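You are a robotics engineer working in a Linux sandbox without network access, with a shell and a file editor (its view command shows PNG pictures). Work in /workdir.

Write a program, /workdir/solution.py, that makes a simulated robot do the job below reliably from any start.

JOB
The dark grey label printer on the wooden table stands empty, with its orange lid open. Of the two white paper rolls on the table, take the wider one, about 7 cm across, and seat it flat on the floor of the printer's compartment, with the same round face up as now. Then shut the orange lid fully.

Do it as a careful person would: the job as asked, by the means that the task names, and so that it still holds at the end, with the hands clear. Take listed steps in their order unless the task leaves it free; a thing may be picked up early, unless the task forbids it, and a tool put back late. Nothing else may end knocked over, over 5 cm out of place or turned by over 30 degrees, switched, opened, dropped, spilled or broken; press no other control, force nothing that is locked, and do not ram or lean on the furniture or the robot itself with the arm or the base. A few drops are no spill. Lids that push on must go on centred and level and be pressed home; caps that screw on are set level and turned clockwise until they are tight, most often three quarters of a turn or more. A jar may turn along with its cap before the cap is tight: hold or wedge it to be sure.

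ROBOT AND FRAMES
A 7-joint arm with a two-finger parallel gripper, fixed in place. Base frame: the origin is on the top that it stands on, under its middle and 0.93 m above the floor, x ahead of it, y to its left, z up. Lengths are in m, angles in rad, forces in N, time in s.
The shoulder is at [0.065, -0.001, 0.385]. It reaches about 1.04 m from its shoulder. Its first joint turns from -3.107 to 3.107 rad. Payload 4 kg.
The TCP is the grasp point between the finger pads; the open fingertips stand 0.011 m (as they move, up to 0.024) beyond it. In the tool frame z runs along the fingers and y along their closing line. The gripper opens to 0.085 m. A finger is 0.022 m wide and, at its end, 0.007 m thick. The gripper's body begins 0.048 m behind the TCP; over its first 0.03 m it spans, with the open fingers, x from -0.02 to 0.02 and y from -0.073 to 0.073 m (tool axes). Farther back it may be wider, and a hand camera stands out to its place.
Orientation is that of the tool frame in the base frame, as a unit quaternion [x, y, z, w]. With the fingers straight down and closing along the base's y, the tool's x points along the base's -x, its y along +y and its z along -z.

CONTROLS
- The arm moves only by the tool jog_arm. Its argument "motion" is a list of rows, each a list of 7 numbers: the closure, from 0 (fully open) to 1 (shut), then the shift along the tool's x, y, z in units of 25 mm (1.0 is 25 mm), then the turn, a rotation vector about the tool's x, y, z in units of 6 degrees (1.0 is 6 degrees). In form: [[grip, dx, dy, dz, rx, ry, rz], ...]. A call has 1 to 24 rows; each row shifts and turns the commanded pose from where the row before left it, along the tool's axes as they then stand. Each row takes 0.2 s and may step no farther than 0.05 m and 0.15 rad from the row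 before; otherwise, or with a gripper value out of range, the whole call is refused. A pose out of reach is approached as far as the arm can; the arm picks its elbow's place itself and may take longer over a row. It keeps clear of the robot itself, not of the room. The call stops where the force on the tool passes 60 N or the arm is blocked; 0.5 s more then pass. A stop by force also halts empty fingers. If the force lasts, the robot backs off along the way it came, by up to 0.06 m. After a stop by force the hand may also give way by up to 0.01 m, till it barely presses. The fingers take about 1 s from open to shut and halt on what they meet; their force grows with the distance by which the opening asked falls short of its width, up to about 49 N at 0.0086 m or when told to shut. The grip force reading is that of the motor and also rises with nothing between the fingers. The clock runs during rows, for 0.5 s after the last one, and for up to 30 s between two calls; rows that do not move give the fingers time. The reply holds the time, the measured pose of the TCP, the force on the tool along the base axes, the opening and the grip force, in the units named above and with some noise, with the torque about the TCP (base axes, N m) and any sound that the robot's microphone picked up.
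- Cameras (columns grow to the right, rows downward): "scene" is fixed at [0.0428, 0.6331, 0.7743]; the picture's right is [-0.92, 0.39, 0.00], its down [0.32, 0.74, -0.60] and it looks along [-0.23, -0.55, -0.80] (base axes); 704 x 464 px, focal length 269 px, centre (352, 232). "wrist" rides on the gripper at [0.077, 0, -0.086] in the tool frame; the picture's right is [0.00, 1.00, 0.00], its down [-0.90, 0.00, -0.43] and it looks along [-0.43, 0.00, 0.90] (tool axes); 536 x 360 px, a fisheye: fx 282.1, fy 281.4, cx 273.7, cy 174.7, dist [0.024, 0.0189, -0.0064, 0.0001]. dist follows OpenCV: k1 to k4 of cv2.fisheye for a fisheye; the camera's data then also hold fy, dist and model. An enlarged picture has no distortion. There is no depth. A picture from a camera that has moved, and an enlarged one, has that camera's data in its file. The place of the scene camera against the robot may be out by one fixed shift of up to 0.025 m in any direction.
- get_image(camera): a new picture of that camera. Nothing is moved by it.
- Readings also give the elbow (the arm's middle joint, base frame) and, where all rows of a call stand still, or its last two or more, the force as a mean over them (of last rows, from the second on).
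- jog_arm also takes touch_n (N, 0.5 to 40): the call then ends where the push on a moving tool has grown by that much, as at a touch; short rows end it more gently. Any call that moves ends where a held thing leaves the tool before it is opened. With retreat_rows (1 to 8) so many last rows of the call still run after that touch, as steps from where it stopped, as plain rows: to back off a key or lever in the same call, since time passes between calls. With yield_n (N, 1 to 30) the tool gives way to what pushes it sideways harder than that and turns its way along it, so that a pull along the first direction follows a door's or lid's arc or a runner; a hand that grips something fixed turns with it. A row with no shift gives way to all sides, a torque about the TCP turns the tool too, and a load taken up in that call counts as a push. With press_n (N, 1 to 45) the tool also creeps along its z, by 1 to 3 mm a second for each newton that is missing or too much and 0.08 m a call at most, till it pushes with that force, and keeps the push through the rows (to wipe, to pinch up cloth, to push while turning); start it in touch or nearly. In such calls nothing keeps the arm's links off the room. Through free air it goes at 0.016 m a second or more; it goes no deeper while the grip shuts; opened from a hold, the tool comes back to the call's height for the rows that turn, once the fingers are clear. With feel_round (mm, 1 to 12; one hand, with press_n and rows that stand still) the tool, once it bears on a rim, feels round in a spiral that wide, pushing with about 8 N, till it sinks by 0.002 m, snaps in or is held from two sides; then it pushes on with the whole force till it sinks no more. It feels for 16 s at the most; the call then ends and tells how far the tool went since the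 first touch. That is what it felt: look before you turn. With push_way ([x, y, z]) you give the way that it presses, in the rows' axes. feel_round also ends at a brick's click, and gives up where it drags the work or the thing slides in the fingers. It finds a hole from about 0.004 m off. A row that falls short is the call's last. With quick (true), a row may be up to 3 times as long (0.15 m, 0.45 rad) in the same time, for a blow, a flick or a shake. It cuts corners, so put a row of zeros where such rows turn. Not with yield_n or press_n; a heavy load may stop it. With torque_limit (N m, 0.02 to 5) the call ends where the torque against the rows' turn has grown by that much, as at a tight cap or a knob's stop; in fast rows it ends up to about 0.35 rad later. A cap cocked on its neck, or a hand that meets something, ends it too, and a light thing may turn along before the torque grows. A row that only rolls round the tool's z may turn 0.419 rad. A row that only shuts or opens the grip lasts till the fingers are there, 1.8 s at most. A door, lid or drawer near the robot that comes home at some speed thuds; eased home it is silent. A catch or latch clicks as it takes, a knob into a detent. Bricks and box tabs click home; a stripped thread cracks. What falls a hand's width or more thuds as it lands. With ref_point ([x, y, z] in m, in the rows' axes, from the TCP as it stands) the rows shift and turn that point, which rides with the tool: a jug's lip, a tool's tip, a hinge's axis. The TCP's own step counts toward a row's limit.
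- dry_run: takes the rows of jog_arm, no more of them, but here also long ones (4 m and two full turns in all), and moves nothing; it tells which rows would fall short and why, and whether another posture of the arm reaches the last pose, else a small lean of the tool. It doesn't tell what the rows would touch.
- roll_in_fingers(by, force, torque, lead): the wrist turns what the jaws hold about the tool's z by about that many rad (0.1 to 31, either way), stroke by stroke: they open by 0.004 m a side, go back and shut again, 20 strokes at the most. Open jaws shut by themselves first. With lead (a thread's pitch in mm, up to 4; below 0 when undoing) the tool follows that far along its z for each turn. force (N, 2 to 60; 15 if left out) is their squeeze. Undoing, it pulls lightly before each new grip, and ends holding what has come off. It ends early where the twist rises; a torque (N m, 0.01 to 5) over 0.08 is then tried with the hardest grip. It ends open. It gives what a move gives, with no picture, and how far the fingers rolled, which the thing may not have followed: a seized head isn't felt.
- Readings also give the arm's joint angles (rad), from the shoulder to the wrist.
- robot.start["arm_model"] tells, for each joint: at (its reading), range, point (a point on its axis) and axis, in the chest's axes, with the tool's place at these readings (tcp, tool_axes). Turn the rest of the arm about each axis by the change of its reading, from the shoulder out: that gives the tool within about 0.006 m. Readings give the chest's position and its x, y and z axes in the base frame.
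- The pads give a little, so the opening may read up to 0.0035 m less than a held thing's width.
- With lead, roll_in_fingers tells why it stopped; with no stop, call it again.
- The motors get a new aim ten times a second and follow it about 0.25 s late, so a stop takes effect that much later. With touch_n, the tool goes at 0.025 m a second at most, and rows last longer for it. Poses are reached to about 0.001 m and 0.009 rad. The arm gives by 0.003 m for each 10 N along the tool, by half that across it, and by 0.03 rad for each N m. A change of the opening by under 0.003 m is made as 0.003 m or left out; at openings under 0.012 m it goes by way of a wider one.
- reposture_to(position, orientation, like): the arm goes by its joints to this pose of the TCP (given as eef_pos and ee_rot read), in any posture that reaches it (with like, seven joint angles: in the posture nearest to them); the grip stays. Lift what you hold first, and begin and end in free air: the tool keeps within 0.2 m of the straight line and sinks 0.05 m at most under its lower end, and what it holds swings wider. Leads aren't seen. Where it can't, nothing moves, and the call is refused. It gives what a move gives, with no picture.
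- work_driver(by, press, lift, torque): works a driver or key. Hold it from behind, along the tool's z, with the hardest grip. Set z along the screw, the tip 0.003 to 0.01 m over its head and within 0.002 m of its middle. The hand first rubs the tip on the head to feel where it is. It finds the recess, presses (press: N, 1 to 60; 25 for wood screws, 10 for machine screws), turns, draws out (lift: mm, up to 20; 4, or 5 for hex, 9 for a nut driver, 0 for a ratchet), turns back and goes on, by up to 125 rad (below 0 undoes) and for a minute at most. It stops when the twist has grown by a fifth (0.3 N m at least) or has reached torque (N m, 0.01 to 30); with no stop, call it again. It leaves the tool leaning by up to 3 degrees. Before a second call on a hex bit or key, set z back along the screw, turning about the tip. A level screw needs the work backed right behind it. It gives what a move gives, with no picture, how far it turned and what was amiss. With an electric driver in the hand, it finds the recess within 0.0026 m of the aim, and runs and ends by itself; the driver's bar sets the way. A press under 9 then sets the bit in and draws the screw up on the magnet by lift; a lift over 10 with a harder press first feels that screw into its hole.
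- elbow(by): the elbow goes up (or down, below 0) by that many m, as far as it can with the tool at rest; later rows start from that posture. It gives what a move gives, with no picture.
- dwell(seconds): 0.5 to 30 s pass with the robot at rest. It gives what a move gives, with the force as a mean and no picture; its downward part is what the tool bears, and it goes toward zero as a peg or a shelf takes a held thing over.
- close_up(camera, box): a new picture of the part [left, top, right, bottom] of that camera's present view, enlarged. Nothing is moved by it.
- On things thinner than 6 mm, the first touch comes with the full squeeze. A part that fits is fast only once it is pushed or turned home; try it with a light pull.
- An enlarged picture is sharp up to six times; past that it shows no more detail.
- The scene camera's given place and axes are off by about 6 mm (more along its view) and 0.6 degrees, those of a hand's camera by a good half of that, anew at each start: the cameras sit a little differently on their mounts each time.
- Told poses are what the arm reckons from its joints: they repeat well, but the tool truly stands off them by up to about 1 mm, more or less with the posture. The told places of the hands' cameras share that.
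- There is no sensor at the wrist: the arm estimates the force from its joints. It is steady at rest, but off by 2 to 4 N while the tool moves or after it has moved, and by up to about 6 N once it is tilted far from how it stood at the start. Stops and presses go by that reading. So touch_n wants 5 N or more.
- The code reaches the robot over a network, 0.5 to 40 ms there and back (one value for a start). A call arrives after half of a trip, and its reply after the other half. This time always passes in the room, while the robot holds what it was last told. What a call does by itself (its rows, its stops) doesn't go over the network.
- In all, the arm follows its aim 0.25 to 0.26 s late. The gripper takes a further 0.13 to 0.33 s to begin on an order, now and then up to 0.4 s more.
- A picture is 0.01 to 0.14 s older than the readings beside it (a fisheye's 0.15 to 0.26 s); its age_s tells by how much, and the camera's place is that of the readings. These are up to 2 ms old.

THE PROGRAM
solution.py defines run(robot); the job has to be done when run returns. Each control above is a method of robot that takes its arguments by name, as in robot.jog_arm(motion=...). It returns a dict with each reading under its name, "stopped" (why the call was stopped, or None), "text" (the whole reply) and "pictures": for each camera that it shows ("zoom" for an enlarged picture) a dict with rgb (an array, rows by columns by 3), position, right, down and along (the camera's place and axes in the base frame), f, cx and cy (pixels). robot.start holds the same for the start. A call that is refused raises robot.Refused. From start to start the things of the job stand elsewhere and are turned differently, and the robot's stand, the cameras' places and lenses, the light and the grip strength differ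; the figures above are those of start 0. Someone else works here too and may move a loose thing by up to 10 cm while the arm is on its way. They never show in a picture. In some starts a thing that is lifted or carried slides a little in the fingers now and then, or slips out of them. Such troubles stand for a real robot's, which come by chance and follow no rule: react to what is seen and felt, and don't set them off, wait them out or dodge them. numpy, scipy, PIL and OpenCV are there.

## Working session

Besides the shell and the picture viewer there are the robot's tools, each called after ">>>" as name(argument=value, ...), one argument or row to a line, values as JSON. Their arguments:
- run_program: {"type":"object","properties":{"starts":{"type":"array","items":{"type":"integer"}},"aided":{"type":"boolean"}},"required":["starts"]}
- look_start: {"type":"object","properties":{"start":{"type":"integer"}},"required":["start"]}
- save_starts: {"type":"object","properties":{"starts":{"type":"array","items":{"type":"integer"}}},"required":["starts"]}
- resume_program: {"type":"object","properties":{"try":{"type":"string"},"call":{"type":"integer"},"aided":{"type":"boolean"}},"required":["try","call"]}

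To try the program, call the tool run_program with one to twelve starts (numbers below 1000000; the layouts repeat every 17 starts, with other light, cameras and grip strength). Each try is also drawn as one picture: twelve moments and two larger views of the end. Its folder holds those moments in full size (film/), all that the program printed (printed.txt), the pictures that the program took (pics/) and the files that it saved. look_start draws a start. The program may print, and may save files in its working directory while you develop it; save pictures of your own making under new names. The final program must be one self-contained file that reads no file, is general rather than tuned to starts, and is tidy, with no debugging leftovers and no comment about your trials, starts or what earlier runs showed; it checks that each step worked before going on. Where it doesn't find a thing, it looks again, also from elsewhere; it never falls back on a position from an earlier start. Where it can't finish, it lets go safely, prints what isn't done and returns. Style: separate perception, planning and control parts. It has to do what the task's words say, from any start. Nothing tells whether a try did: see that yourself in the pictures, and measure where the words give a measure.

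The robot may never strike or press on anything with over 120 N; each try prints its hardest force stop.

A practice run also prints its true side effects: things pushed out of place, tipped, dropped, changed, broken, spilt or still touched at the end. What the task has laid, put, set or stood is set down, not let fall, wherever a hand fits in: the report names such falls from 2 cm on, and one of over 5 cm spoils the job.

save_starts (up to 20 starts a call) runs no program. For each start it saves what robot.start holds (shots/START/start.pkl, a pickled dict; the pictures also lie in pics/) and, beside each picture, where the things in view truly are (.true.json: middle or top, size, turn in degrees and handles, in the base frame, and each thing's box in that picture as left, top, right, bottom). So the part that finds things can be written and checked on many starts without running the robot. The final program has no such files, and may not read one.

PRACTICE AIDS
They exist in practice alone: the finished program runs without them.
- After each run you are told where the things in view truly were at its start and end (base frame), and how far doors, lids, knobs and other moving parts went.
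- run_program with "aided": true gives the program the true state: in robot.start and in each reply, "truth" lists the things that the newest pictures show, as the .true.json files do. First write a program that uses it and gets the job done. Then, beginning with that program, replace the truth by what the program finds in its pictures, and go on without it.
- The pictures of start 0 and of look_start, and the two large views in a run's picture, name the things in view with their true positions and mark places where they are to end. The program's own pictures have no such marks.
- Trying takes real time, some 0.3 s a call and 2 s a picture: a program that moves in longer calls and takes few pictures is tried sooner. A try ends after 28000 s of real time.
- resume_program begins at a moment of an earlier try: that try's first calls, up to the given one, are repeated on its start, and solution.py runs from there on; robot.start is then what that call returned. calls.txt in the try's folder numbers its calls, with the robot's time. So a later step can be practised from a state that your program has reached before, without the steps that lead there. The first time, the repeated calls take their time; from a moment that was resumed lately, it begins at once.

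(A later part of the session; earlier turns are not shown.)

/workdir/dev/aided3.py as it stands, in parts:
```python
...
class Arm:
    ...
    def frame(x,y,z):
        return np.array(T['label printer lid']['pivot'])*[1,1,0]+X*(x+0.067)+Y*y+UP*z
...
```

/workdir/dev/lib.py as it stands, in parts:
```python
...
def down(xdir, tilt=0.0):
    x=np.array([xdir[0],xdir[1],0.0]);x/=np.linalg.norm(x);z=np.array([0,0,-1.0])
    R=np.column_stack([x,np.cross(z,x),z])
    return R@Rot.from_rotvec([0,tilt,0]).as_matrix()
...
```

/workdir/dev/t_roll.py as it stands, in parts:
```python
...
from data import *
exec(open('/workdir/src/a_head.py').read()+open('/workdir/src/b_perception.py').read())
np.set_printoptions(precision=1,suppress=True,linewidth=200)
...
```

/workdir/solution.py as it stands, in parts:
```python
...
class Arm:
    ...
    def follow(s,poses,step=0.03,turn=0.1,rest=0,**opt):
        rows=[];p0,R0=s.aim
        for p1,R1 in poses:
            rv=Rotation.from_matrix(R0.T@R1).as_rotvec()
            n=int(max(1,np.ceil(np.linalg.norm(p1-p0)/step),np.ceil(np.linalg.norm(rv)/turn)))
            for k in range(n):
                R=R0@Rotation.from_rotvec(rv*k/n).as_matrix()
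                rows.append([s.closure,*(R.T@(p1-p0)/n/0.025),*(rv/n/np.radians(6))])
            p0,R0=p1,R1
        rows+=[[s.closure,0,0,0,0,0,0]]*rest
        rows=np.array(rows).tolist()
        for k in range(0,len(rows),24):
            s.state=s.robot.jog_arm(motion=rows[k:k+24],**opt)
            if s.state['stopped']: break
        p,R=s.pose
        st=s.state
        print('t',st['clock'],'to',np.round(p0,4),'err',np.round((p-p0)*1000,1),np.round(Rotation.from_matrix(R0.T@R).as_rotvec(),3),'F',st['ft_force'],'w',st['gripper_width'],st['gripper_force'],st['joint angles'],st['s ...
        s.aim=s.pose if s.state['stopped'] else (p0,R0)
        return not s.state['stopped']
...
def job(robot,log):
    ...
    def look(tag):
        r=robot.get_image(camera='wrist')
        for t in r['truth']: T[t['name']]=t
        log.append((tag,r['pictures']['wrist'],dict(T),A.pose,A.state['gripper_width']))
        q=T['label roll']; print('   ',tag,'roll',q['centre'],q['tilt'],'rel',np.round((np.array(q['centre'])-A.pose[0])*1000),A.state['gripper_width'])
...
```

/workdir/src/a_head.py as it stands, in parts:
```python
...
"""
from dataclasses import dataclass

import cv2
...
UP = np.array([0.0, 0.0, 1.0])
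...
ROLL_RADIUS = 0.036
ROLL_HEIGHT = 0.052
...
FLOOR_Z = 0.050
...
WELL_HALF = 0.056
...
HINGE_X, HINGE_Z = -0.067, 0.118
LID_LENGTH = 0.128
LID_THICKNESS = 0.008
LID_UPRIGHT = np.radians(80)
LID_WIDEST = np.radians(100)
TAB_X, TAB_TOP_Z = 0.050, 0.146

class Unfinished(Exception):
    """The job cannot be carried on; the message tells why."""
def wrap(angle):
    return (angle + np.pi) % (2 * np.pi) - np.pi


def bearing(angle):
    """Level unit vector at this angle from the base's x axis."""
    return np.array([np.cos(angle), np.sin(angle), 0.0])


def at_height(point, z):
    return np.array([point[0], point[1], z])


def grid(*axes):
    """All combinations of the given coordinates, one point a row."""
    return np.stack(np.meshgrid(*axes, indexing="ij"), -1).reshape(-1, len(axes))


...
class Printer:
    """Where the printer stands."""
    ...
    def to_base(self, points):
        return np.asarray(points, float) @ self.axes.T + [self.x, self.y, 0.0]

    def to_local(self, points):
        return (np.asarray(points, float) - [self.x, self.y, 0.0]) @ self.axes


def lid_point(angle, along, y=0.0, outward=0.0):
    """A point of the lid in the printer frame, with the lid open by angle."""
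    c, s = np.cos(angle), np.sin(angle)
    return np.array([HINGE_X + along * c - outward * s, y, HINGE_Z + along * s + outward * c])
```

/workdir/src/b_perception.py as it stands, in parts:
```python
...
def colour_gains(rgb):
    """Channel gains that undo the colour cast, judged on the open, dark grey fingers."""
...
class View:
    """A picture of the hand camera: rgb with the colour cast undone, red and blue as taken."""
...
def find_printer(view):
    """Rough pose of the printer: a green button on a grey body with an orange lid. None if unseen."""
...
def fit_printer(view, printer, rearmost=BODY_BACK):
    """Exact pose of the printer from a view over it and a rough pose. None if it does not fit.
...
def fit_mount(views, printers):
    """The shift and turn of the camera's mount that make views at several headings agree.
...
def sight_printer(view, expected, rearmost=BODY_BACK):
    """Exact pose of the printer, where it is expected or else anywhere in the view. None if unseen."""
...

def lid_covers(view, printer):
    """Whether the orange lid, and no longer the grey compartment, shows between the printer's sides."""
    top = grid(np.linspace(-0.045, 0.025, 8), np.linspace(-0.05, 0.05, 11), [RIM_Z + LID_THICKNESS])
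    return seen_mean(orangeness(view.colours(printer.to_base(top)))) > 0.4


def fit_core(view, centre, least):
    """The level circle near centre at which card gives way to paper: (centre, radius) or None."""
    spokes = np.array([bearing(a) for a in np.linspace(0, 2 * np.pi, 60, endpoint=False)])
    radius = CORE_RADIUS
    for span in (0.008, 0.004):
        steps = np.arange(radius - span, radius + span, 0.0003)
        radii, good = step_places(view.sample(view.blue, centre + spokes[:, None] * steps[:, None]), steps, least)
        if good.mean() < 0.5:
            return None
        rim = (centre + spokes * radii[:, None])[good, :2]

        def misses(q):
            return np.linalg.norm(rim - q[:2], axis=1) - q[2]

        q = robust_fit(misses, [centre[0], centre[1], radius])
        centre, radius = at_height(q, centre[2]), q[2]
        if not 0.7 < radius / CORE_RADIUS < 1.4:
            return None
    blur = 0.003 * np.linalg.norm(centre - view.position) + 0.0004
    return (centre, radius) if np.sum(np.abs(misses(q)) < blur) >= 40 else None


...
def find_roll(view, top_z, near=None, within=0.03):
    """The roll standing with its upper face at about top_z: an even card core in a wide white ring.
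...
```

View /workdir/dev/a.png

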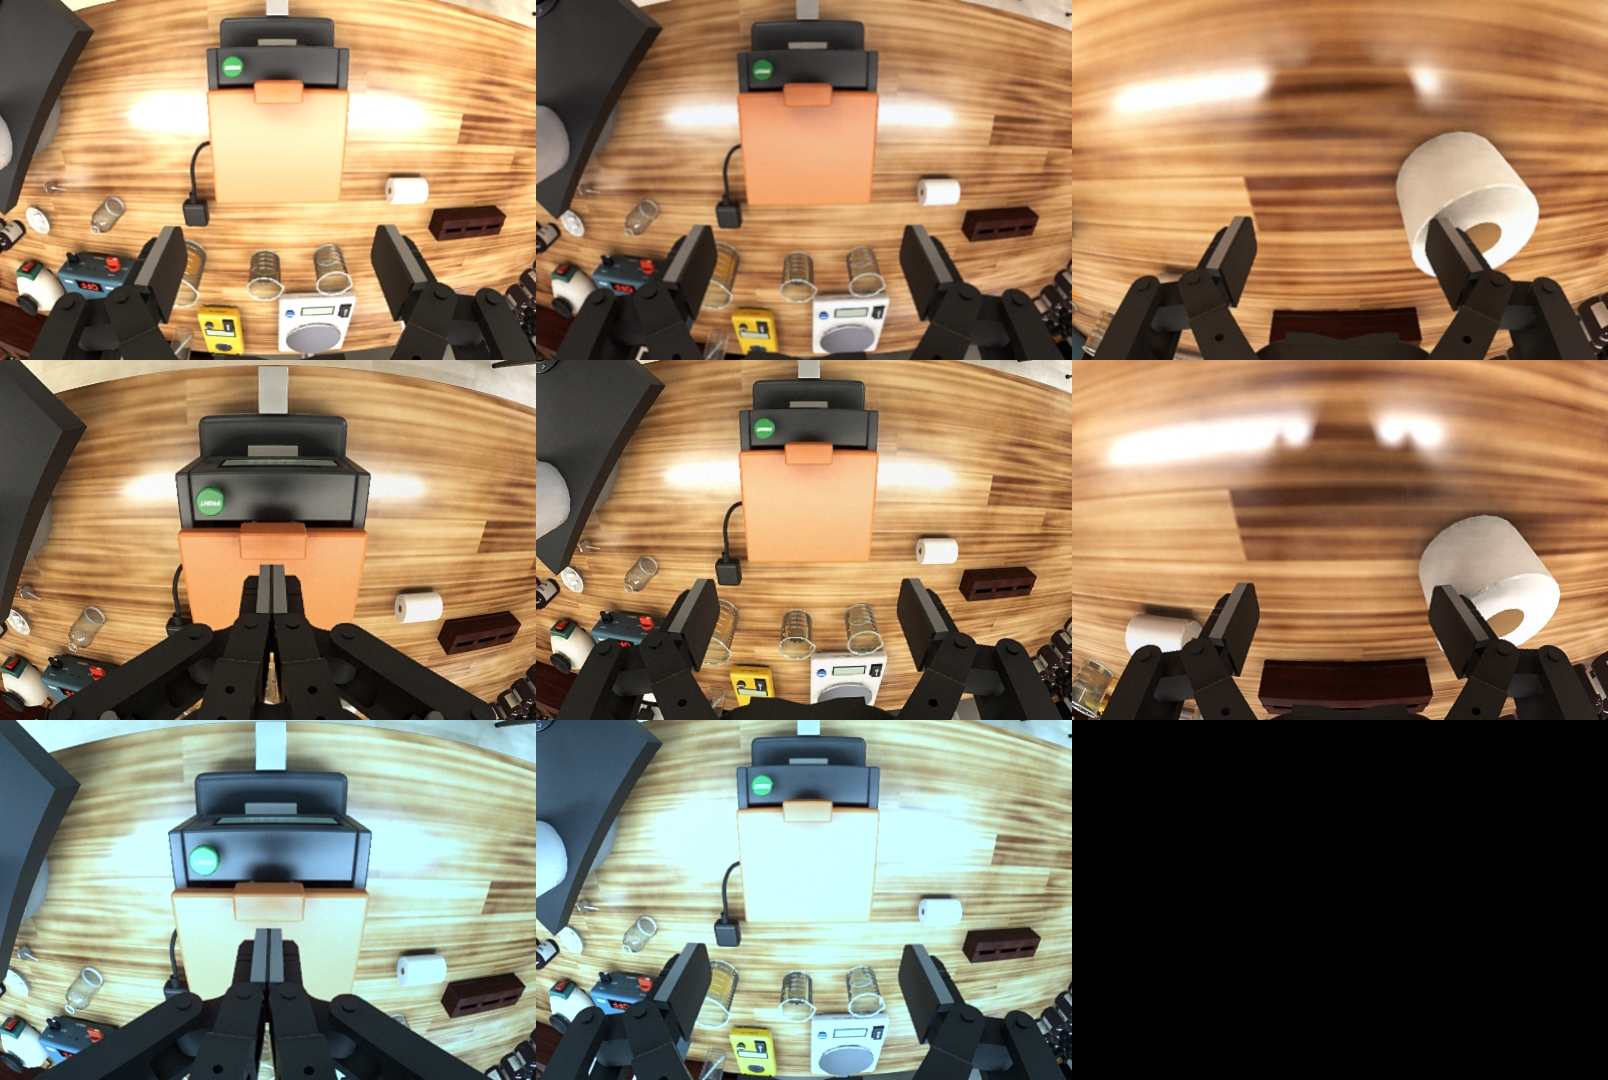

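```bash
cd /workdir && python - <<'E'
s=open('src/b_perception.py').read()
a=s.index('def lid_covers(');b=s.index('def fit_core(')
s=s[:a]+s[b:]
open('src/b_perception.py','w').write(s)
s=open('src/a_head.py').read()
s=s.replace('from dataclasses import dataclass\n','from dataclasses import dataclass, replace\n')
s=s.replace('''LID_LENGTH = 0.128
LID_THICKNESS = 0.008
''','').replace('TAB_X, TAB_TOP_Z = 0.050, 0.146','TAB_X = 0.050')
open('src/a_head.py','w').write(s)
E
cat > src/c_planning.py <<'E'
# --------------------------------------------------------------------------
# Planning
# --------------------------------------------------------------------------

SHOULDER = np.array([0.06, 0.0, 0.385])
WRIST_TO_TCP = 0.31
WRIST_REACH = 0.70
TWIST_LIMIT = np.radians(150)

# Heights of the TCP. The roll is held near its top, or the fingers' links would meet the rim.
GRASP_Z = 0.048
CLOSE_LOOK_Z = 0.09
HOVER_Z = 0.17
CARRY_Z = 0.19
OVERVIEW_Z = 0.29
CLEAR_Z = 0.32
SURVEY_Z = 0.45

# Leaning towards the printer's front keeps the back of the hand off the open lid.
LOADING_LEAN = np.radians(12)
OTHER_LEANS = np.radians([-50, -40, -30, -20, 25, 35])

# Points on the outside of the open hand, in the tool frame.
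HAND = np.vstack([
    grid([-0.011, 0.011], [-0.055, 0.055], [0.012, -0.01]),
    grid([-0.02, 0.02], [-0.075, -0.04, 0.04, 0.075], [-0.025, -0.05, -0.08]),
    grid([-0.055], [-0.03, 0.0, 0.03], [-0.08, -0.11, -0.14]),
    grid([0.05, 0.1], [-0.025, 0.025], [-0.06, -0.12]),
    [0.045 * bearing(a) + z * UP for a, z in grid(np.radians(np.arange(0, 360, 30)), [-0.08, -0.14, -0.2])]])
HELD_ROLL = np.array([ROLL_RADIUS * bearing(a) - GRASP_Z * UP for a in np.radians(np.arange(0, 360, 30))])

# The room that the printer takes, as blocks standing on the table: low and high corner.
PRINTER_BLOCKS = np.array([
    [[-0.068, -0.066, 0.0], [0.090, 0.066, 0.116]],    # body
    [[0.060, 0.028, 0.0], [0.084, 0.052, 0.126]],      # print button
    [[0.090, -0.062, 0.0], [0.132, 0.062, 0.052]],     # foot
    [[0.130, -0.018, 0.0], [0.175, 0.018, 0.060]],     # label in the slot
    [[-0.080, -0.068, 0.0], [-0.038, 0.068, 0.250]]])  # open lid


def azimuth(point):
    return np.arctan2(point[1] - SHOULDER[1], point[0] - SHOULDER[0])


def heading_near(point, heading):
    """The heading written so that turning to it does not wind up the last joint."""
    return azimuth(point) + wrap(heading - azimuth(point))


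@dataclass(frozen=True)
class Pose:
    """The tool with its fingers down: x points along heading, and the hand leans that way."""
    position: np.ndarray
    heading: float
    lean: float = 0.0

    @classmethod
    def nearest(cls, position, axes):
        heading = heading_near(position, np.arctan2(axes[0, 1], -axes[1, 1]))
        return cls(position, heading, np.arctan2(-axes[2, 0], -axes[2, 2]))

    @property
    def axes(self):
        ahead, c, s = bearing(self.heading), np.cos(self.lean), np.sin(self.lean)
        return np.column_stack([c * ahead - s * UP, -bearing(self.heading + np.pi / 2), -s * ahead - c * UP])

    def at(self, z):
        return replace(self, position=at_height(self.position, z))

    def over(self, point):
        return replace(self, position=at_height(point, self.position[2]))

    def towards(self, other, share):
        return Pose(self.position + share * (other.position - self.position),
                    self.heading + share * (other.heading - self.heading),
                    self.lean + share * (other.lean - self.lean))


def steps_along(poses, stride, turn=0.11):
    """The way through the given poses, in steps no longer than stride and turn."""
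    steps = []
    for a, b in zip(poses, poses[1:]):
        count = int(np.ceil(max(np.linalg.norm(b.position - a.position) / stride,
                                np.hypot(b.heading - a.heading, b.lean - a.lean) / turn, 1e-6)))
        steps += [a.towards(b, (k + 1) / count) for k in range(count)]
    return steps


def facing_front(printer, point, lean=0.0):
    """The tool at a point of the printer frame, its camera on the printer's front side."""
    return Pose(printer.to_base(point), heading_near([printer.x, printer.y], printer.yaw), lean)


def in_reach(pose):
    wrist = pose.position - WRIST_TO_TCP * pose.axes[:, 2]
    return (np.linalg.norm(wrist - SHOULDER) <= WRIST_REACH
            and abs(pose.heading - azimuth(pose.position)) <= TWIST_LIMIT)


def gap_to_printer(points, printer):
    local = printer.to_local(points)[:, None]
    outside = np.maximum(np.maximum(PRINTER_BLOCKS[:, 0] - local, local - PRINTER_BLOCKS[:, 1]), 0)
    return np.linalg.norm(outside, axis=-1).min()


def clearance(pose, printer, laden=False):
    """The gap between the printer and the hand, with the roll if laden."""
    points = HAND @ pose.axes.T
    return gap_to_printer(pose.position + (np.vstack([points, HELD_ROLL]) if laden else points), printer)


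def route(start, goal, printer, laden=False):
    """Poses that lead from start to goal, by way of a safe height where the printer is in between."""
    def high(pose):
        return pose.at(max(pose.position[2], CLEAR_Z))

    least = min(0.02, *(0.8 * clearance(pose, printer, laden) for pose in (start, goal)))
    for way in ([goal], [high(start), goal], [high(start), high(start.towards(goal, 0.5)), goal]):
        if all(clearance(pose, printer, laden) >= max(least, 0.001) for pose in steps_along([start, *way], 0.01)):
            return way
    return [high(start), high(goal), goal]


def survey_poses(near):
    """High places from which the hand camera sees the table, the nearest to a point first."""
    poses = []
    for degrees in ([-30, 0, 30, 60, 90], [-15, 15, 45, 75]):
        for angle in sorted(np.radians(degrees), key=lambda a: abs(wrap(a - np.arctan2(near[1], near[0])))):
            poses.append(Pose(0.48 * bearing(angle) + SURVEY_Z * UP, angle + np.pi / 2))
    return poses


def calibration_poses(printer, turn, z):
    """Three views into the printer, the hand turned about one upright line; the last faces the front."""
    front = facing_front(printer, [0.02, 0.0, z])
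    limits = azimuth(front.position) + np.array([-1.0, 1.0]) * TWIST_LIMIT
    return [replace(front, heading=np.clip(front.heading + by, *limits)) for by in (turn, -turn, 0.0)]


def best_grasp(place, printer, leans, least_gap):
    """The grasp of a roll at place that is in reach, well clear of the printer and least awkward."""
    front = facing_front(printer, np.zeros(3)).heading
    best, best_cost = None, np.inf
    for turn, lean in grid(np.radians(np.arange(-180, 180, 10)), leans):
        grasp = Pose(at_height(place, GRASP_Z), heading_near(place, front + turn), lean)
        if in_reach(grasp) and in_reach(grasp.at(CARRY_Z)):
            gap = clearance(grasp, printer)
            cost = abs(grasp.heading - front) + 8 * abs(lean) + 150 * max(0.025 - gap, 0.0)
            if gap >= least_gap and cost < best_cost:
                best, best_cost = grasp, cost
    return best


def plan_grasp(place, printer):
    """A grasp that suits loading; failing that, one with which the roll can at least be moved."""
    grasp = best_grasp(place, printer, [LOADING_LEAN], 0.008) or best_grasp(place, printer, OTHER_LEANS, 0.003)
    if grasp is None:
        raise Unfinished("the hand cannot get at the roll")
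    return grasp


def handy_place(place, printer):
    """A place on the table a little farther than needed for the roll to be taken for loading."""
    ways = [bearing(azimuth(place) + np.pi + turn) for turn in np.radians([0, 30, -30, 60, -60, 90, -90, 135, -135, 180])]
    for distance in np.arange(0.02, 0.4, 0.02):
        for way in ways:
            track = [at_height(place + share * distance * way, 0.0) for share in np.linspace(0.2, 1, 9)]
            if (gap_to_printer(np.array(track), printer) > ROLL_RADIUS
                    and best_grasp(track[-1], printer, [LOADING_LEAN], 0.015)):
                return track[-1] + 0.02 * way
    raise Unfinished("there is no place from which the roll can be loaded")


def carrying_way(start, printer):
    """The way to above the compartment, over a side wall so as to miss the lid and the button."""
    side = np.copysign(1.0, printer.to_local(start.position)[1])
    beside = facing_front(printer, [0.015, 0.18 * side, CARRY_Z], LOADING_LEAN)
    return [*route(start, beside, printer, laden=True),
            facing_front(printer, [0.015, 0.0, CARRY_Z], LOADING_LEAN),
            facing_front(printer, [0.003, 0.0, CARRY_Z], LOADING_LEAN)]


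def lid_sweep(printer):
    """Poses in which the fingertips come down behind the lid and swing it to just short of shut."""
    def pushing(angle, outward):
        return facing_front(printer, lid_point(angle, 0.105, 0.0, outward) + [-0.011, 0.0, 0.014])

    behind = pushing(LID_WIDEST, 0.02)
    return [behind.at(OVERVIEW_Z), behind] + [pushing(a, 0.008) for a in np.linspace(LID_WIDEST, np.radians(7), 22)]


E
cat > src/d_control.py <<'E'
# --------------------------------------------------------------------------
# Control
# --------------------------------------------------------------------------

FULL_OPENING = 0.085
GRIP_OPENING = 0.062
RELEASE_OPENING = 0.078
LID_OPENING = 0.072
TOUCH_FORCE = 7.0
LATCH_FORCE = 50.0
# Heights of the TCP with the shut fingers resting on the lid's handle: latched, and at most when down.
LID_LATCHED_Z = 0.172
LID_DOWN_Z = 0.195


class Arm:
    """Moves the tool and the fingers, and keeps track of the pose that the robot was last given."""

    def __init__(self, robot):
        self.robot = robot
        self.closure = 0.0
        self.sounds = ""
        self.state = robot.start
        self.aim = self.measured

    @property
    def measured(self):
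        return np.array(self.state["eef_pos"], float), Rotation.from_quat(self.state["ee_rot"]).as_matrix()

    @property
    def pose(self):
        return Pose.nearest(*self.aim)

    @property
    def height(self):
        return self.state["eef_pos"][2]

    @property
    def holding(self):
        """Whether the jaws were told to grip and are kept apart by the roll's whole width."""
        gripping = (1 - self.closure) * FULL_OPENING < GRIP_OPENING + 0.001
        return gripping and abs(self.state["gripper_width"] - 2 * ROLL_RADIUS) < 0.005

    def _jog(self, rows, **guards):
        self.state = self.robot.jog_arm(motion=[[self.closure, *map(float, row)] for row in rows], **guards)
        self.sounds += str(self.state.get("heard", ""))
        return not self.state["stopped"]

    def drive(self, poses, stride=0.03, rest=0, **guards):
        """Send the tool through poses, then rest for some rows. False if it was stopped."""
        rows = []
        for step in steps_along([self.pose, *poses], stride):
            position, axes = self.aim
            turn = Rotation.from_matrix(axes.T @ step.axes).as_rotvec()
            rows.append([*(axes.T @ (step.position - position) / 0.025), *(turn / np.radians(6))])
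            self.aim = step.position, step.axes
        rows += [[0.0] * 6] * rest
        for first in range(0, len(rows), 24):
            if not self._jog(rows[first:first + 24], **guards):
                self.aim = self.measured
                return False
        return True

    def move(self, *poses, stride=0.03, **guards):
        """Go through poses in free air and come to rest. False if the last one was not reached."""
        goal = poses[-1]
        for way in (poses, [goal]):
            if not self.drive(way, stride, rest=2, **guards):
                return False
            position, axes = self.measured
            miss = np.linalg.norm(position - goal.position)
            if miss < 0.002 and Rotation.from_matrix(axes.T @ goal.axes).magnitude() < 0.02:
                return True
            self.aim = self.measured
            if miss > 0.015:
                break
        return False

    def rise(self, z, stride=0.02):
        """Go straight up to z, unless the tool is there already."""
        return self.height > z - 0.002 or self.move(self.pose.at(z), stride=stride)

    def feel_down(self, z, expected):
        """Lower gently, to z at most, until something is met; a touch above expected is tried twice."""
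        for _ in range(4):
            before = self.height
            if self.drive([self.pose.at(z)], stride=0.002, touch_n=TOUCH_FORCE):
                break
            if self.height < expected + 0.002 or before - self.height < 0.002:
                break
        return self.height

    def open_to(self, width):
        self.closure = float(np.clip(1 - width / FULL_OPENING, 0, 1))
        self._jog([[0.0] * 6])

    def unfold(self, pose):
        """Go to pose with the elbow up and all joints far from their limits. False if refused."""
        around = azimuth(pose.position)
        try:
            self.state = self.robot.reposture_to(
                position=pose.position.tolist(), orientation=Rotation.from_matrix(pose.axes).as_quat().tolist(),
                like=[around, 0.3, 0.0, 1.5, 0.0, 1.3, pose.heading - around])
        except self.robot.Refused:
            return False
        self.aim = self.measured
        return True


class Job:
    """The steps of the job, each checked before the next."""

    def __init__(self, robot):
        self.robot = robot
        self.arm = Arm(robot)
        self.gains = colour_gains(robot.start["pictures"]["wrist"]["rgb"])
        self.mount = np.zeros(6)
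        self.printer = None
        self.taken_at = None

    def look(self):
        return View(self.robot.get_image(camera="wrist")["pictures"]["wrist"], self.gains, self.mount)

    def travel(self, goal):
        if self.printer is None:
            return self.arm.move(goal)
        return self.arm.move(*route(self.arm.pose, goal, self.printer, self.arm.holding))

    def survey(self, near):
        """Views of the table: from where the hand is, then from one high place after another."""
        yield self.look()
        for pose in survey_poses(near):
            self.travel(pose)
            yield self.look()

    # The printer

    def locate_printer(self):
        """Find the printer and, on it, how the hand camera truly sits."""
        self.arm.open_to(FULL_OPENING)
        here = self.arm.pose.position
        if not any(self.arm.unfold(pose) for pose in survey_poses(here)):
            raise Unfinished("the arm cannot get into a working posture")
        for view in self.survey(here):
            self.printer = find_printer(view)
            if self.printer and any(self.calibrate(np.radians(turn), z)
                                    for turn, z in ((50, OVERVIEW_Z), (35, CLEAR_Z))):
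                return
        raise Unfinished("the printer was not found")

    def calibrate(self, turn, z):
        views, fits = [], []
        for pose in calibration_poses(self.printer, turn, z):
            self.travel(pose)
            views.append(self.look())
            fits.append(sight_printer(views[-1], self.printer))
            if fits[-1] is None:
                return False
        result = fit_mount(views, fits)
        if result is not None:
            self.mount, self.printer = result
        return result is not None

    def view_compartment(self):
        """Look into the printer from above, and take note of where it stands now."""
        for point in ([0.02, 0.0, OVERVIEW_Z], [0.0, 0.0, CLEAR_Z], [0.05, 0.0, SURVEY_Z]):
            self.travel(facing_front(self.printer, point))
            view = self.look()
            seen = sight_printer(view, self.printer)
            if seen is not None:
                self.printer = seen
                return view
        raise Unfinished("the printer is no longer to be seen")

    # The roll

    def is_seated(self, view):
        """Whether the view shows the roll flat on the compartment's floor."""
        roll = find_roll(view, FLOOR_Z + ROLL_HEIGHT, near=self.printer.to_base(np.zeros(3)))
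        return (roll is not None and 0.9 < roll.scale < 1.1
                and np.abs(self.printer.to_local(roll.middle)[:2]).max() < WELL_HALF - ROLL_RADIUS + 0.004)

    def roll_on_table(self, view, near=None):
        roll = find_roll(view, ROLL_HEIGHT, near) or (near is not None and find_roll(view, ROLL_HEIGHT))
        if roll and roll.scale < 1.15 and gap_to_printer([roll.middle], self.printer) > 0.01:
            return roll.middle
        return None

    def locate_roll(self):
        for view in self.survey(self.arm.pose.position):
            place = self.roll_on_table(view)
            if place is not None:
                return place
        raise Unfinished("the wide roll was not found standing on the table")

    def hover_over_roll(self):
        """Bring the open hand to just above the roll, following it if it moves. Returns the grasp."""
        place = self.locate_roll()
        grasp, z = plan_grasp(place, self.printer), HOVER_Z
        for _ in range(20):
            self.travel(grasp.at(z))
            seen = self.roll_on_table(self.look(), near=place)
            if seen is None:
                self.arm.rise(OVERVIEW_Z)
                seen, moved = self.locate_roll(), np.inf
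            else:
                moved = np.linalg.norm(seen - place)
            place = seen
            if moved > 0.012:
                self.arm.rise(HOVER_Z)
                grasp, z = plan_grasp(place, self.printer), HOVER_Z
            elif z == CLOSE_LOOK_Z and moved < 0.003:
                return grasp.over(place)
            else:
                grasp, z = grasp.over(place), CLOSE_LOOK_Z
        raise Unfinished("the hand could not be brought over the roll")

    def grip_roll(self):
        """Take the roll from the table. Returns the grasp."""
        for _ in range(8):
            grasp = self.hover_over_roll()
            if self.arm.move(grasp, stride=0.008, touch_n=TOUCH_FORCE):
                roll = find_roll(self.look(), ROLL_HEIGHT, near=grasp.position)
                if roll and np.linalg.norm((roll.middle - grasp.position)[:2]) < 0.005:
                    self.arm.open_to(GRIP_OPENING)
                    if self.arm.holding:
                        self.taken_at = grasp
                        return grasp
            self.back_off()
        raise Unfinished("the roll could not be gripped")

    def back_off(self):
        self.arm.open_to(FULL_OPENING)
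        self.arm.rise(HOVER_Z)

    def set_down(self):
        """Lower the roll onto the table and leave it there."""
        self.arm.move(self.arm.pose.at(GRASP_Z + 0.012), stride=0.005, touch_n=TOUCH_FORCE)
        self.arm.feel_down(GRASP_Z - 0.005, GRASP_Z)
        self.back_off()

    def draw_nearer(self, grasp):
        """Move the roll, just clear of the table, to where it can be gripped anew for loading."""
        lifted = grasp.at(GRASP_Z + 0.01)
        self.arm.move(lifted, stride=0.005)
        if self.arm.holding:
            self.arm.move(lifted.over(handy_place(grasp.position, self.printer)), stride=0.01, touch_n=10)
        self.set_down()

    def carry_over_compartment(self):
        """Bring the roll to above the compartment's middle. False if it was lost on the way."""
        self.arm.rise(CARRY_Z)
        for _ in range(3):
            if not self.arm.holding:
                break
            if self.arm.move(*carrying_way(self.arm.pose, self.printer), stride=0.025):
                seen = fit_printer(self.look(), self.printer, rearmost=0.0)
                if seen and np.hypot(seen.x - self.printer.x, seen.y - self.printer.y) < 0.003:
                    return self.arm.holding
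            if self.arm.holding:
                self.view_compartment()
        return self.arm.holding

    def lower_into_compartment(self):
        """Set the roll on the compartment's floor. False if it is stopped higher up."""
        seated_z = FLOOR_Z + GRASP_Z
        self.arm.move(self.arm.pose.at(seated_z + 0.025), stride=0.005, touch_n=TOUCH_FORCE)
        if self.arm.holding and self.arm.feel_down(seated_z - 0.004, seated_z) > seated_z + 0.016:
            if self.arm.holding:
                self.arm.rise(CARRY_Z, stride=0.01)
                return False
        self.arm.open_to(RELEASE_OPENING)
        self.arm.rise(CARRY_Z, stride=0.01)
        return True

    def load_roll(self):
        for _ in range(12):
            if not self.arm.holding:
                grasp = self.grip_roll()
                if grasp.lean != LOADING_LEAN:
                    self.draw_nearer(grasp)
                    continue
            if self.carry_over_compartment() and not self.lower_into_compartment():
                self.view_compartment()
                continue
            self.arm.open_to(FULL_OPENING)
            if self.is_seated(self.view_compartment()):
                return
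        raise Unfinished("the roll could not be brought into the compartment")

    # The lid

    def swing_lid_down(self):
        sweep = lid_sweep(self.printer)
        self.arm.open_to(LID_OPENING)
        self.travel(sweep[0])
        self.arm.drive(sweep[1:], stride=0.02)

    def touch_handle(self):
        """Height of the TCP with the shut fingers resting on the lid's handle."""
        self.arm.move(facing_front(self.printer, [TAB_X, 0.0, LID_DOWN_Z + 0.005]), stride=0.02)
        self.arm.open_to(0.0)
        return self.arm.feel_down(LID_LATCHED_Z - 0.012, LID_LATCHED_Z + 0.003)

    def press_handle(self):
        """Press on in small steps until the catch clicks or the force is as high as a catch may ask."""
        for _ in range(25):
            clicked = "click" in self.arm.sounds
            if self.arm.state["ft_force"][2] > LATCH_FORCE or self.arm.height < LID_LATCHED_Z - 0.008:
                return
            if not self.arm.drive([self.arm.pose.at(self.arm.pose.position[2] - 0.0015)]) or clicked:
                return

    def shut_lid(self):
        for _ in range(3):
            self.arm.sounds = ""
            self.swing_lid_down()
            if LID_LATCHED_Z - 0.008 < self.touch_handle() < LID_DOWN_Z:
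                self.press_handle()
                if LID_LATCHED_Z - 0.008 < self.touch_handle() < LID_LATCHED_Z:
                    return
            self.arm.rise(OVERVIEW_Z)
        raise Unfinished("the lid did not latch")

    def withdraw(self):
        """Put back the roll if it is still in the hand, and leave the hand open and clear."""
        if self.arm.holding:
            self.arm.rise(CARRY_Z, stride=0.01)
            self.travel(self.taken_at.at(CARRY_Z))
            self.set_down()
        self.arm.rise(CLEAR_Z)
        self.arm.open_to(FULL_OPENING)


def run(robot):
    job = Job(robot)
    left = "the roll is not seated and the lid is not shut"
    try:
        job.locate_printer()
        job.load_roll()
        left = "the roll is seated, but the lid is not shut"
        job.shut_lid()
        print("Done: the roll is seated and the lid is shut.")
    except (Unfinished, robot.Refused) as reason:
        print(f"Not done: {left} ({reason}).")
    job.withdraw()
E
cat > dev/tail.py <<'E'


# ---- development logging ----
import functools as _ft, time as _time
_plain_run = run
def run(robot):
    np.set_printoptions(precision=4, suppress=True, linewidth=200)
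    short = []
    def wrapm(cls, name, show):
        f = getattr(cls, name)
        @_ft.wraps(f)
        def g(self, *a, **k):
            r = f(self, *a, **k)
            show(self, r, a)
            return r
        setattr(cls, name, g)
    def jog(self, r, a):
        st = self.state
        print('  jog t', st['clock'], len(a[0]), 'p', st['eef_pos'], 'F', st['ft_force'], 'w', st['gripper_width'], 'j', st['joint angles'], st['stopped'], st.get('heard'))
        if st['stopped'] and 'left' in st['stopped']: short.append('SLIP@%.0f z%.3f' % (st['clock'], st['eef_pos'][2]))
    wrapm(Arm, '_jog', jog)
    def mv(self, r, a):
        if not r:
            print('  move failed', a[-1], self.state['stopped']); short.append('mvfail(%s)' % (self.state['stopped'] or 'short')[:14])
    wrapm(Arm, 'move', mv)
    def note(name, fmt=lambda s, r: r):
        def show(self, r, a):
            print(name, fmt(self, r)); short.append('%s=%s' % (name[:9], fmt(self, r)))
        wrapm(Job, name, show)
    note('calibrate', lambda s, r: (r, np.round(s.mount * 1000, 1).tolist()))
    note('locate_roll', lambda s, r: np.round(r[:2], 3).tolist())
    note('grip_roll', lambda s, r: (np.round(r.position[:2], 3).tolist(), round(np.degrees(r.heading)), round(np.degrees(r.lean))))
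    note('draw_nearer', lambda s, r: np.round(s.arm.pose.position[:2], 3).tolist())
    for n in ('carry_over_compartment', 'lower_into_compartment', 'is_seated', 'touch_handle'): note(n)
    note('press_handle', lambda s, r: (s.arm.sounds, s.arm.state['ft_force'][2], s.arm.height))
    wrapm(Job, 'roll_on_table', lambda s, r, a: print('  roll', r))
    wrapm(Arm, 'feel_down', lambda s, r, a: print('  felt', r))
    try:
        _plain_run(robot)
    finally:
        print(' ' * 2500 if False else '\n' * 2400)
        print(' | '.join(short))
E
cat > build.sh <<'E'
#!/bin/bash
cd /workdir
cat src/a_head.py src/b_perception.py src/c_planning.py src/d_control.py > solution.py
[ "$1" = dev ] && cat dev/tail.py >> solution.py
python -m py_compile solution.py && rm -rf __pycache__
E
chmod +x build.sh; ./build.sh dev
cat > dev/t_plan.py <<'E'
import time
exec(''.join(open('/workdir/src/'+f).read() for f in('a_head.py','b_perception.py','c_planning.py')))
np.set_printoptions(precision=3,suppress=True,linewidth=200)
P=Printer(0.32527,0.24042,np.radians(135))
for x,y in [(0.138,-0.128),(0.027,-0.283),(0.07,-0.136),(0.006,-0.42),(0.136,-0.407),(-0.03,-0.366),(0,-0.52),(-0.05,-0.105),(0.02,-0.103),(0.12,-0.103),(0.18,-0.06),(-0.1,-0.11),(0.05,0.12)]:
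    p=P.to_base([x,y,0]);t=time.time()
    try:
        g=plan_grasp(p,P)
        s='head %.0f lean %.0f gap %.3f'%(np.degrees(g.heading),np.degrees(g.lean),clearance(g,P))
        s+=' route %d'%len(route(facing_front(P,[.02,0,.29]),g.at(HOVER_Z),P))
        if g.lean!=LOADING_LEAN: s+=' handy %s'%P.to_local(handy_place(g.position,P))
        else: s+=' carry %d'%len(carrying_way(g.at(CARRY_Z),P))
    except Unfinished as e: s=str(e)
    print(x,y,s,'%.2fs'%(time.time()-t))
p=Pose(np.array([.4,.3,.1]),2.3,0.2);print(Pose.nearest(p.position,p.axes),np.linalg.det(p.axes))
E
python dev/t_plan.py
```

```text
0.138 -0.128 head 105 lean 12 gap 0.025 route 1 carry 3 0.00s
0.027 -0.283 head 135 lean 12 gap 0.142 route 1 carry 3 0.00s
0.07 -0.136 head 85 lean 12 gap 0.028 route 1 carry 3 0.00s
0.006 -0.42 head 75 lean -20 gap 0.250 route 1 handy [ 0.007 -0.36   0.   ] 0.02s
0.136 -0.407 head 85 lean -20 gap 0.250 route 1 handy [ 0.127 -0.348  0.   ] 0.02s
-0.03 -0.366 head 165 lean 12 gap 0.215 route 1 carry 3 0.00s
0 -0.52 head 55 lean -40 gap 0.292 route 1 handy [ 0.003 -0.36   0.   ] 0.05s
-0.05 -0.105 head 45 lean 25 gap 0.021 route 3 handy [-0.026 -0.137  0.   ] 0.03s
0.02 -0.103 head 45 lean 12 gap 0.021 route 2 carry 3 0.01s
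0.12 -0.103 head 75 lean 12 gap 0.025 route 1 carry 3 0.00s
0.18 -0.06 head 95 lean 12 gap 0.026 route 1 carry 3 0.00s
-0.1 -0.11 head 35 lean 12 gap 0.011 route 3 carry 3 0.01s
0.05 0.12 head 195 lean 12 gap 0.015 route 1 carry 3 0.00s
Pose(position=array([0.4, 0.3, 0.1]), heading=np.float64(2.3), lean=np.float64(0.2)) 1.0
```

>>> run_program(
  starts=[204,209,211,212],
)

```text
start 204: the program ran to its end; ended at 84 s after 51 calls; force stops 0; side effects: none; picture: runs/010_start204/film.png
truly, at the start (base frame, m): label roll middle [0.353, 0.464, 0.026], turned 103.0 degrees; label printer roll well top [0.361, 0.276, 0.05], turned -135.0 degrees; label printer lid middle [0.403, 0.234, 0.182], turned to 79.8 degrees (shut 0.0, open 100.0); label printer print button middle [0.281, 0.298, 0.121], slid to -0.0 (shut 0.0, open 0.003); label printer plug middle [0.374, 0.092, 0.022], turned -134.0 degrees
truly, at the end (base frame, m): label roll middle [0.36, 0.278, 0.076], turned 168.0 degrees; label printer lid middle [0.362, 0.274, 0.122], turned to -0.0 degrees (shut 0.0, open 100.0); label printer print button middle [0.281, 0.298, 0.121], slid to -0.0 (shut 0.0, open 0.003); label printer middle [0.325, 0.311, 0.058], turned -135.0 degrees; label printer cord middle [0.354, 0.176, 0.015]; label printer plug middle [0.374, 0.092, 0.022], turned -134.0 degrees; till roll middle [0.58, 0.34, 0.02], turned -135.0 degrees; glass beaker middle [0.53, 0.078, 0.036], turned -125.0 degrees; glass beaker middle [0.601, 0.163, 0.036], turned -145.0 degrees; mixing beaker middle [0.424, -0.014, 0.048], turned -135.0 degrees
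truly, parts that move: label printer lid turns from 0 (shut) to 100 (open) degrees: 79.8 at the start, -0 to 79.8 on the way, -0 at the end; label printer print button slides from 0 (shut) to 3 (open) mm: -0 at the start, -0 to -0 on the way, -0 at the end; balance power switch turns from -10 (shut) to 10 (open) degrees: -10 at the start, -10 to -10 on the way, -10 at the end; balance tare button slides from 0 (shut) to 3 (open) mm: -0 at the start, -0 to -0 on the way, -0 at the end; stirrer heat dial turns from 0 (shut) to 180 (open) degrees: 0 at the start, 0 to 0 on the way, 0 at the end; refractometer power switch turns from -10 (shut) to 10 (open) degrees: -10 at the start, -10 to -10 on the way, -10 at the end








































































































































































































































































































































































































































































































































































































































































































































































































































































































































































































































































































































































































































































































































































































































































































































































































































































































































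












































































































































































































































































































































































































































































































































































































calibrate=(True, [-1.1, 1.4, 1.3, 1.3, 2.6, 1.4]) | locate_ro=[0.355, 0.464] | grip_roll=([0.399, 0.423], 75, 12) | carry_ove=True | lower_int=True | is_seated=True | touch_han=0.1738 | press_han=('click', 11.4, 0.1689) | touch_han=0.1689

start 209: the program ran to its end; ended at 119 s after 76 calls; force stops 0; side effects: none; picture: runs/010_start209/film.png
truly, at the start (base frame, m): label roll middle [0.618, 0.542, 0.026], turned 107.0 degrees; label printer roll well top [0.325, 0.24, 0.05], turned -135.0 degrees; label printer lid middle [0.368, 0.198, 0.182], turned to 79.8 degrees (shut 0.0, open 100.0); label printer print button middle [0.246, 0.263, 0.121], slid to -0.0 (shut 0.0, open 0.003)
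truly, at the end (base frame, m): label printer lid middle [0.327, 0.239, 0.122], turned to -0.0 degrees (shut 0.0, open 100.0); label printer print button middle [0.246, 0.263, 0.121], slid to -0.0 (shut 0.0, open 0.003); label printer middle [0.29, 0.276, 0.058], turned -135.0 degrees; label printer cord middle [0.319, 0.141, 0.015]; label printer plug middle [0.339, 0.057, 0.022], turned -134.0 degrees; till roll middle [0.544, 0.304, 0.02], turned -135.0 degrees; glass beaker middle [0.495, 0.043, 0.036], turned -125.0 degrees; glass beaker middle [0.566, 0.127, 0.036], turned -145.0 degrees; mixing beaker middle [0.389, -0.049, 0.048], turned -135.0 degrees
truly, parts that move: label printer lid turns from 0 (shut) to 100 (open) degrees: 79.8 at the start, -0 to 79.8 on the way, -0 at the end; label printer print button slides from 0 (shut) to 3 (open) mm: -0 at the start, -0 to -0 on the way, -0 at the end; balance power switch turns from -10 (shut) to 10 (open) degrees: -10 at the start, -10 to -10 on the way, -10 at the end; stirrer heat dial turns from 0 (shut) to 180 (open) degrees: 0 at the start, 0 to 0 on the way, 0 at the end; refractometer power switch turns from -10 (shut) to 10 (open) degrees: -10 at the start, -10 to -10 on the way, -10 at the end; balance tare button slides from 0 (shut) to 3 (open) mm: -0 at the start, -0 to -0 on the way, -0 at the end; refractometer read button slides from 0 (shut) to 3 (open) mm: -0 at the start, -0 to -0 on the way, -0 at the end




















































































































































































































































































































































































































































































































































































































































































































































































































































































































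


























































































































































































































































































































































































































































































































































































































































































































































































































































































































































































































































































































































































calibrate=(True, [1.2, 1.4, -9.9, 7.9, 1.4, 0.5]) | locate_ro=[0.619, 0.542] | grip_roll=([0.618, 0.542], 75, -20) | draw_near=[0.575, 0.5] | locate_ro=[0.575, 0.502] | grip_roll=([0.576, 0.501], 165, 12) | SLIP@51 z0.178 | mvfail(stopped in row) | carry_ove=False | is_seated=False | locate_ro=[0.58, 0.506] | grip_roll=([0.58, 0.506], 175, 12) | carry_ove=True | lower_int=True | is_seated=True | touch_han=0.174 | press_han=('click', 15.1, 0.169) | touch_han=0.1689

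start 211: the program ran to its end; ended at 113 s after 76 calls; force stops 0; side effects: none; picture: runs/010_start211/film.png
truly, at the start (base frame, m): label roll middle [0.372, 0.386, 0.026], turned -77.0 degrees; label printer roll well top [0.325, 0.24, 0.05], turned -135.0 degrees; label printer lid middle [0.368, 0.198, 0.182], turned to 79.8 degrees (shut 0.0, open 100.0); label printer print button middle [0.246, 0.263, 0.121], slid to -0.0 (shut 0.0, open 0.003); label printer plug middle [0.339, 0.057, 0.022], turned -134.0 degrees
truly, at the end (base frame, m): label roll middle [0.323, 0.243, 0.076], turned -11.0 degrees; label printer lid middle [0.327, 0.239, 0.122], turned to -0.0 degrees (shut 0.0, open 100.0); label printer print button middle [0.246, 0.263, 0.121], slid to -0.0 (shut 0.0, open 0.003); label printer middle [0.29, 0.276, 0.058], turned -135.0 degrees; label printer cord middle [0.319, 0.141, 0.015]; label printer plug middle [0.339, 0.057, 0.022], turned -134.0 degrees; till roll middle [0.544, 0.304, 0.02], turned -135.0 degrees; glass beaker middle [0.495, 0.043, 0.036], turned -125.0 degrees; glass beaker middle [0.566, 0.127, 0.036], turned -145.0 degrees; mixing beaker middle [0.389, -0.049, 0.048], turned -135.0 degrees
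truly, parts that move: label printer lid turns from 0 (shut) to 100 (open) degrees: 79.8 at the start, -0 to 79.8 on the way, -0 at the end; label printer print button slides from 0 (shut) to 3 (open) mm: -0 at the start, -0 to -0 on the way, -0 at the end; balance tare button slides from 0 (shut) to 3 (open) mm: -0 at the start, -0 to -0 on the way, -0 at the end; refractometer power switch turns from -10 (shut) to 10 (open) degrees: -10 at the start, -10 to -10 on the way, -10 at the end; refractometer read button slides from 0 (shut) to 3 (open) mm: -0 at the start, -0 to -0 on the way, -0 at the end; balance power switch turns from -10 (shut) to 10 (open) degrees: -10 at the start, -10 to -10 on the way, -10 at the end; stirrer heat dial turns from 0 (shut) to 180 (open) degrees: 0 at the start, 0 to 0 on the way, 0 at the end




















































































































































































































































































































































































































































































































































































































































































































































































































































































































































































































































































































































































































































































































































































































































































































































































































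

































































































































































































































































































































































































































calibrate=(True, [-2.7, 0.6, -5.9, -3.4, -0.9, -0.3]) | locate_ro=[0.37, 0.387] | grip_roll=([0.37, 0.387], 85, 12) | SLIP@32 z0.191 | mvfail(stopped in row) | carry_ove=False | is_seated=False | locate_ro=[0.395, 0.375] | grip_roll=([0.395, 0.375], 75, 12) | SLIP@49 z0.190 | mvfail(stopped in row) | carry_ove=False | is_seated=False | locate_ro=[0.438, 0.369] | grip_roll=([0.439, 0.367], 135, 12) | carry_ove=True | lower_int=True | is_seated=True | touch_han=0.1738 | press_han=('click', 10.1, 0.1686) | touch_han=0.1689

start 212: the program ran to its end; ended at 109 s after 67 calls; force stops 0; side effects: none; picture: runs/010_start212/film.png
truly, at the start (base frame, m): label roll middle [0.552, 0.66, 0.026], turned 168.0 degrees; label printer roll well top [0.361, 0.276, 0.05], turned -135.0 degrees; label printer lid middle [0.403, 0.234, 0.182], turned to 79.8 degrees (shut 0.0, open 100.0); label printer print button middle [0.281, 0.298, 0.121], slid to -0.0 (shut 0.0, open 0.003); label printer middle [0.325, 0.311, 0.058], turned -135.0 degrees
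truly, at the end (base frame, m): label printer lid middle [0.362, 0.274, 0.122], turned to -0.0 degrees (shut 0.0, open 100.0); label printer print button middle [0.281, 0.298, 0.121], slid to -0.0 (shut 0.0, open 0.003); label printer middle [0.325, 0.311, 0.058], turned -135.0 degrees; label printer cord middle [0.354, 0.176, 0.015]; label printer plug middle [0.374, 0.092, 0.022], turned -134.0 degrees; till roll middle [0.58, 0.34, 0.02], turned -135.0 degrees; glass beaker middle [0.53, 0.078, 0.036], turned -125.0 degrees; glass beaker middle [0.601, 0.163, 0.036], turned -145.0 degrees; mixing beaker middle [0.424, -0.014, 0.048], turned -135.0 degrees
truly, parts that move: label printer lid turns from 0 (shut) to 100 (open) degrees: 79.8 at the start, 0 to 79.8 on the way, -0 at the end; label printer print button slides from 0 (shut) to 3 (open) mm: -0 at the start, -0 to -0 on the way, -0 at the end; balance power switch turns from -10 (shut) to 10 (open) degrees: -10 at the start, -10 to -10 on the way, -10 at the end; stirrer heat dial turns from 0 (shut) to 180 (open) degrees: 0 at the start, 0 to 0 on the way, 0 at the end; balance tare button slides from 0 (shut) to 3 (open) mm: -0 at the start, -0 to -0 on the way, -0 at the end; refractometer power switch turns from -10 (shut) to 10 (open) degrees: -10 at the start, -10 to -10 on the way, -10 at the end; refractometer read button slides from 0 (shut) to 3 (open) mm: -0 at the start, -0 to -0 on the way, -0 at the end























































































































































































































































































































































































































































































































































































































































































































































































































































































































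




































































































































































































































































































































































































































































































































































































































































































































































































































































































































































































































































































































































































































































































































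calibrate=(True, [-0.8, 2.1, 5.6, 5.6, 0.8, 0.6]) | locate_ro=[0.553, 0.66] | grip_roll=([0.552, 0.659], 75, -30) | draw_near=[0.493, 0.58] | locate_ro=[0.493, 0.58] | grip_roll=([0.495, 0.58], 185, 12) | carry_ove=True | lower_int=True | is_seated=True | touch_han=0.1741 | press_han=('click', 14.4, 0.1685) | touch_han=0.1685
```

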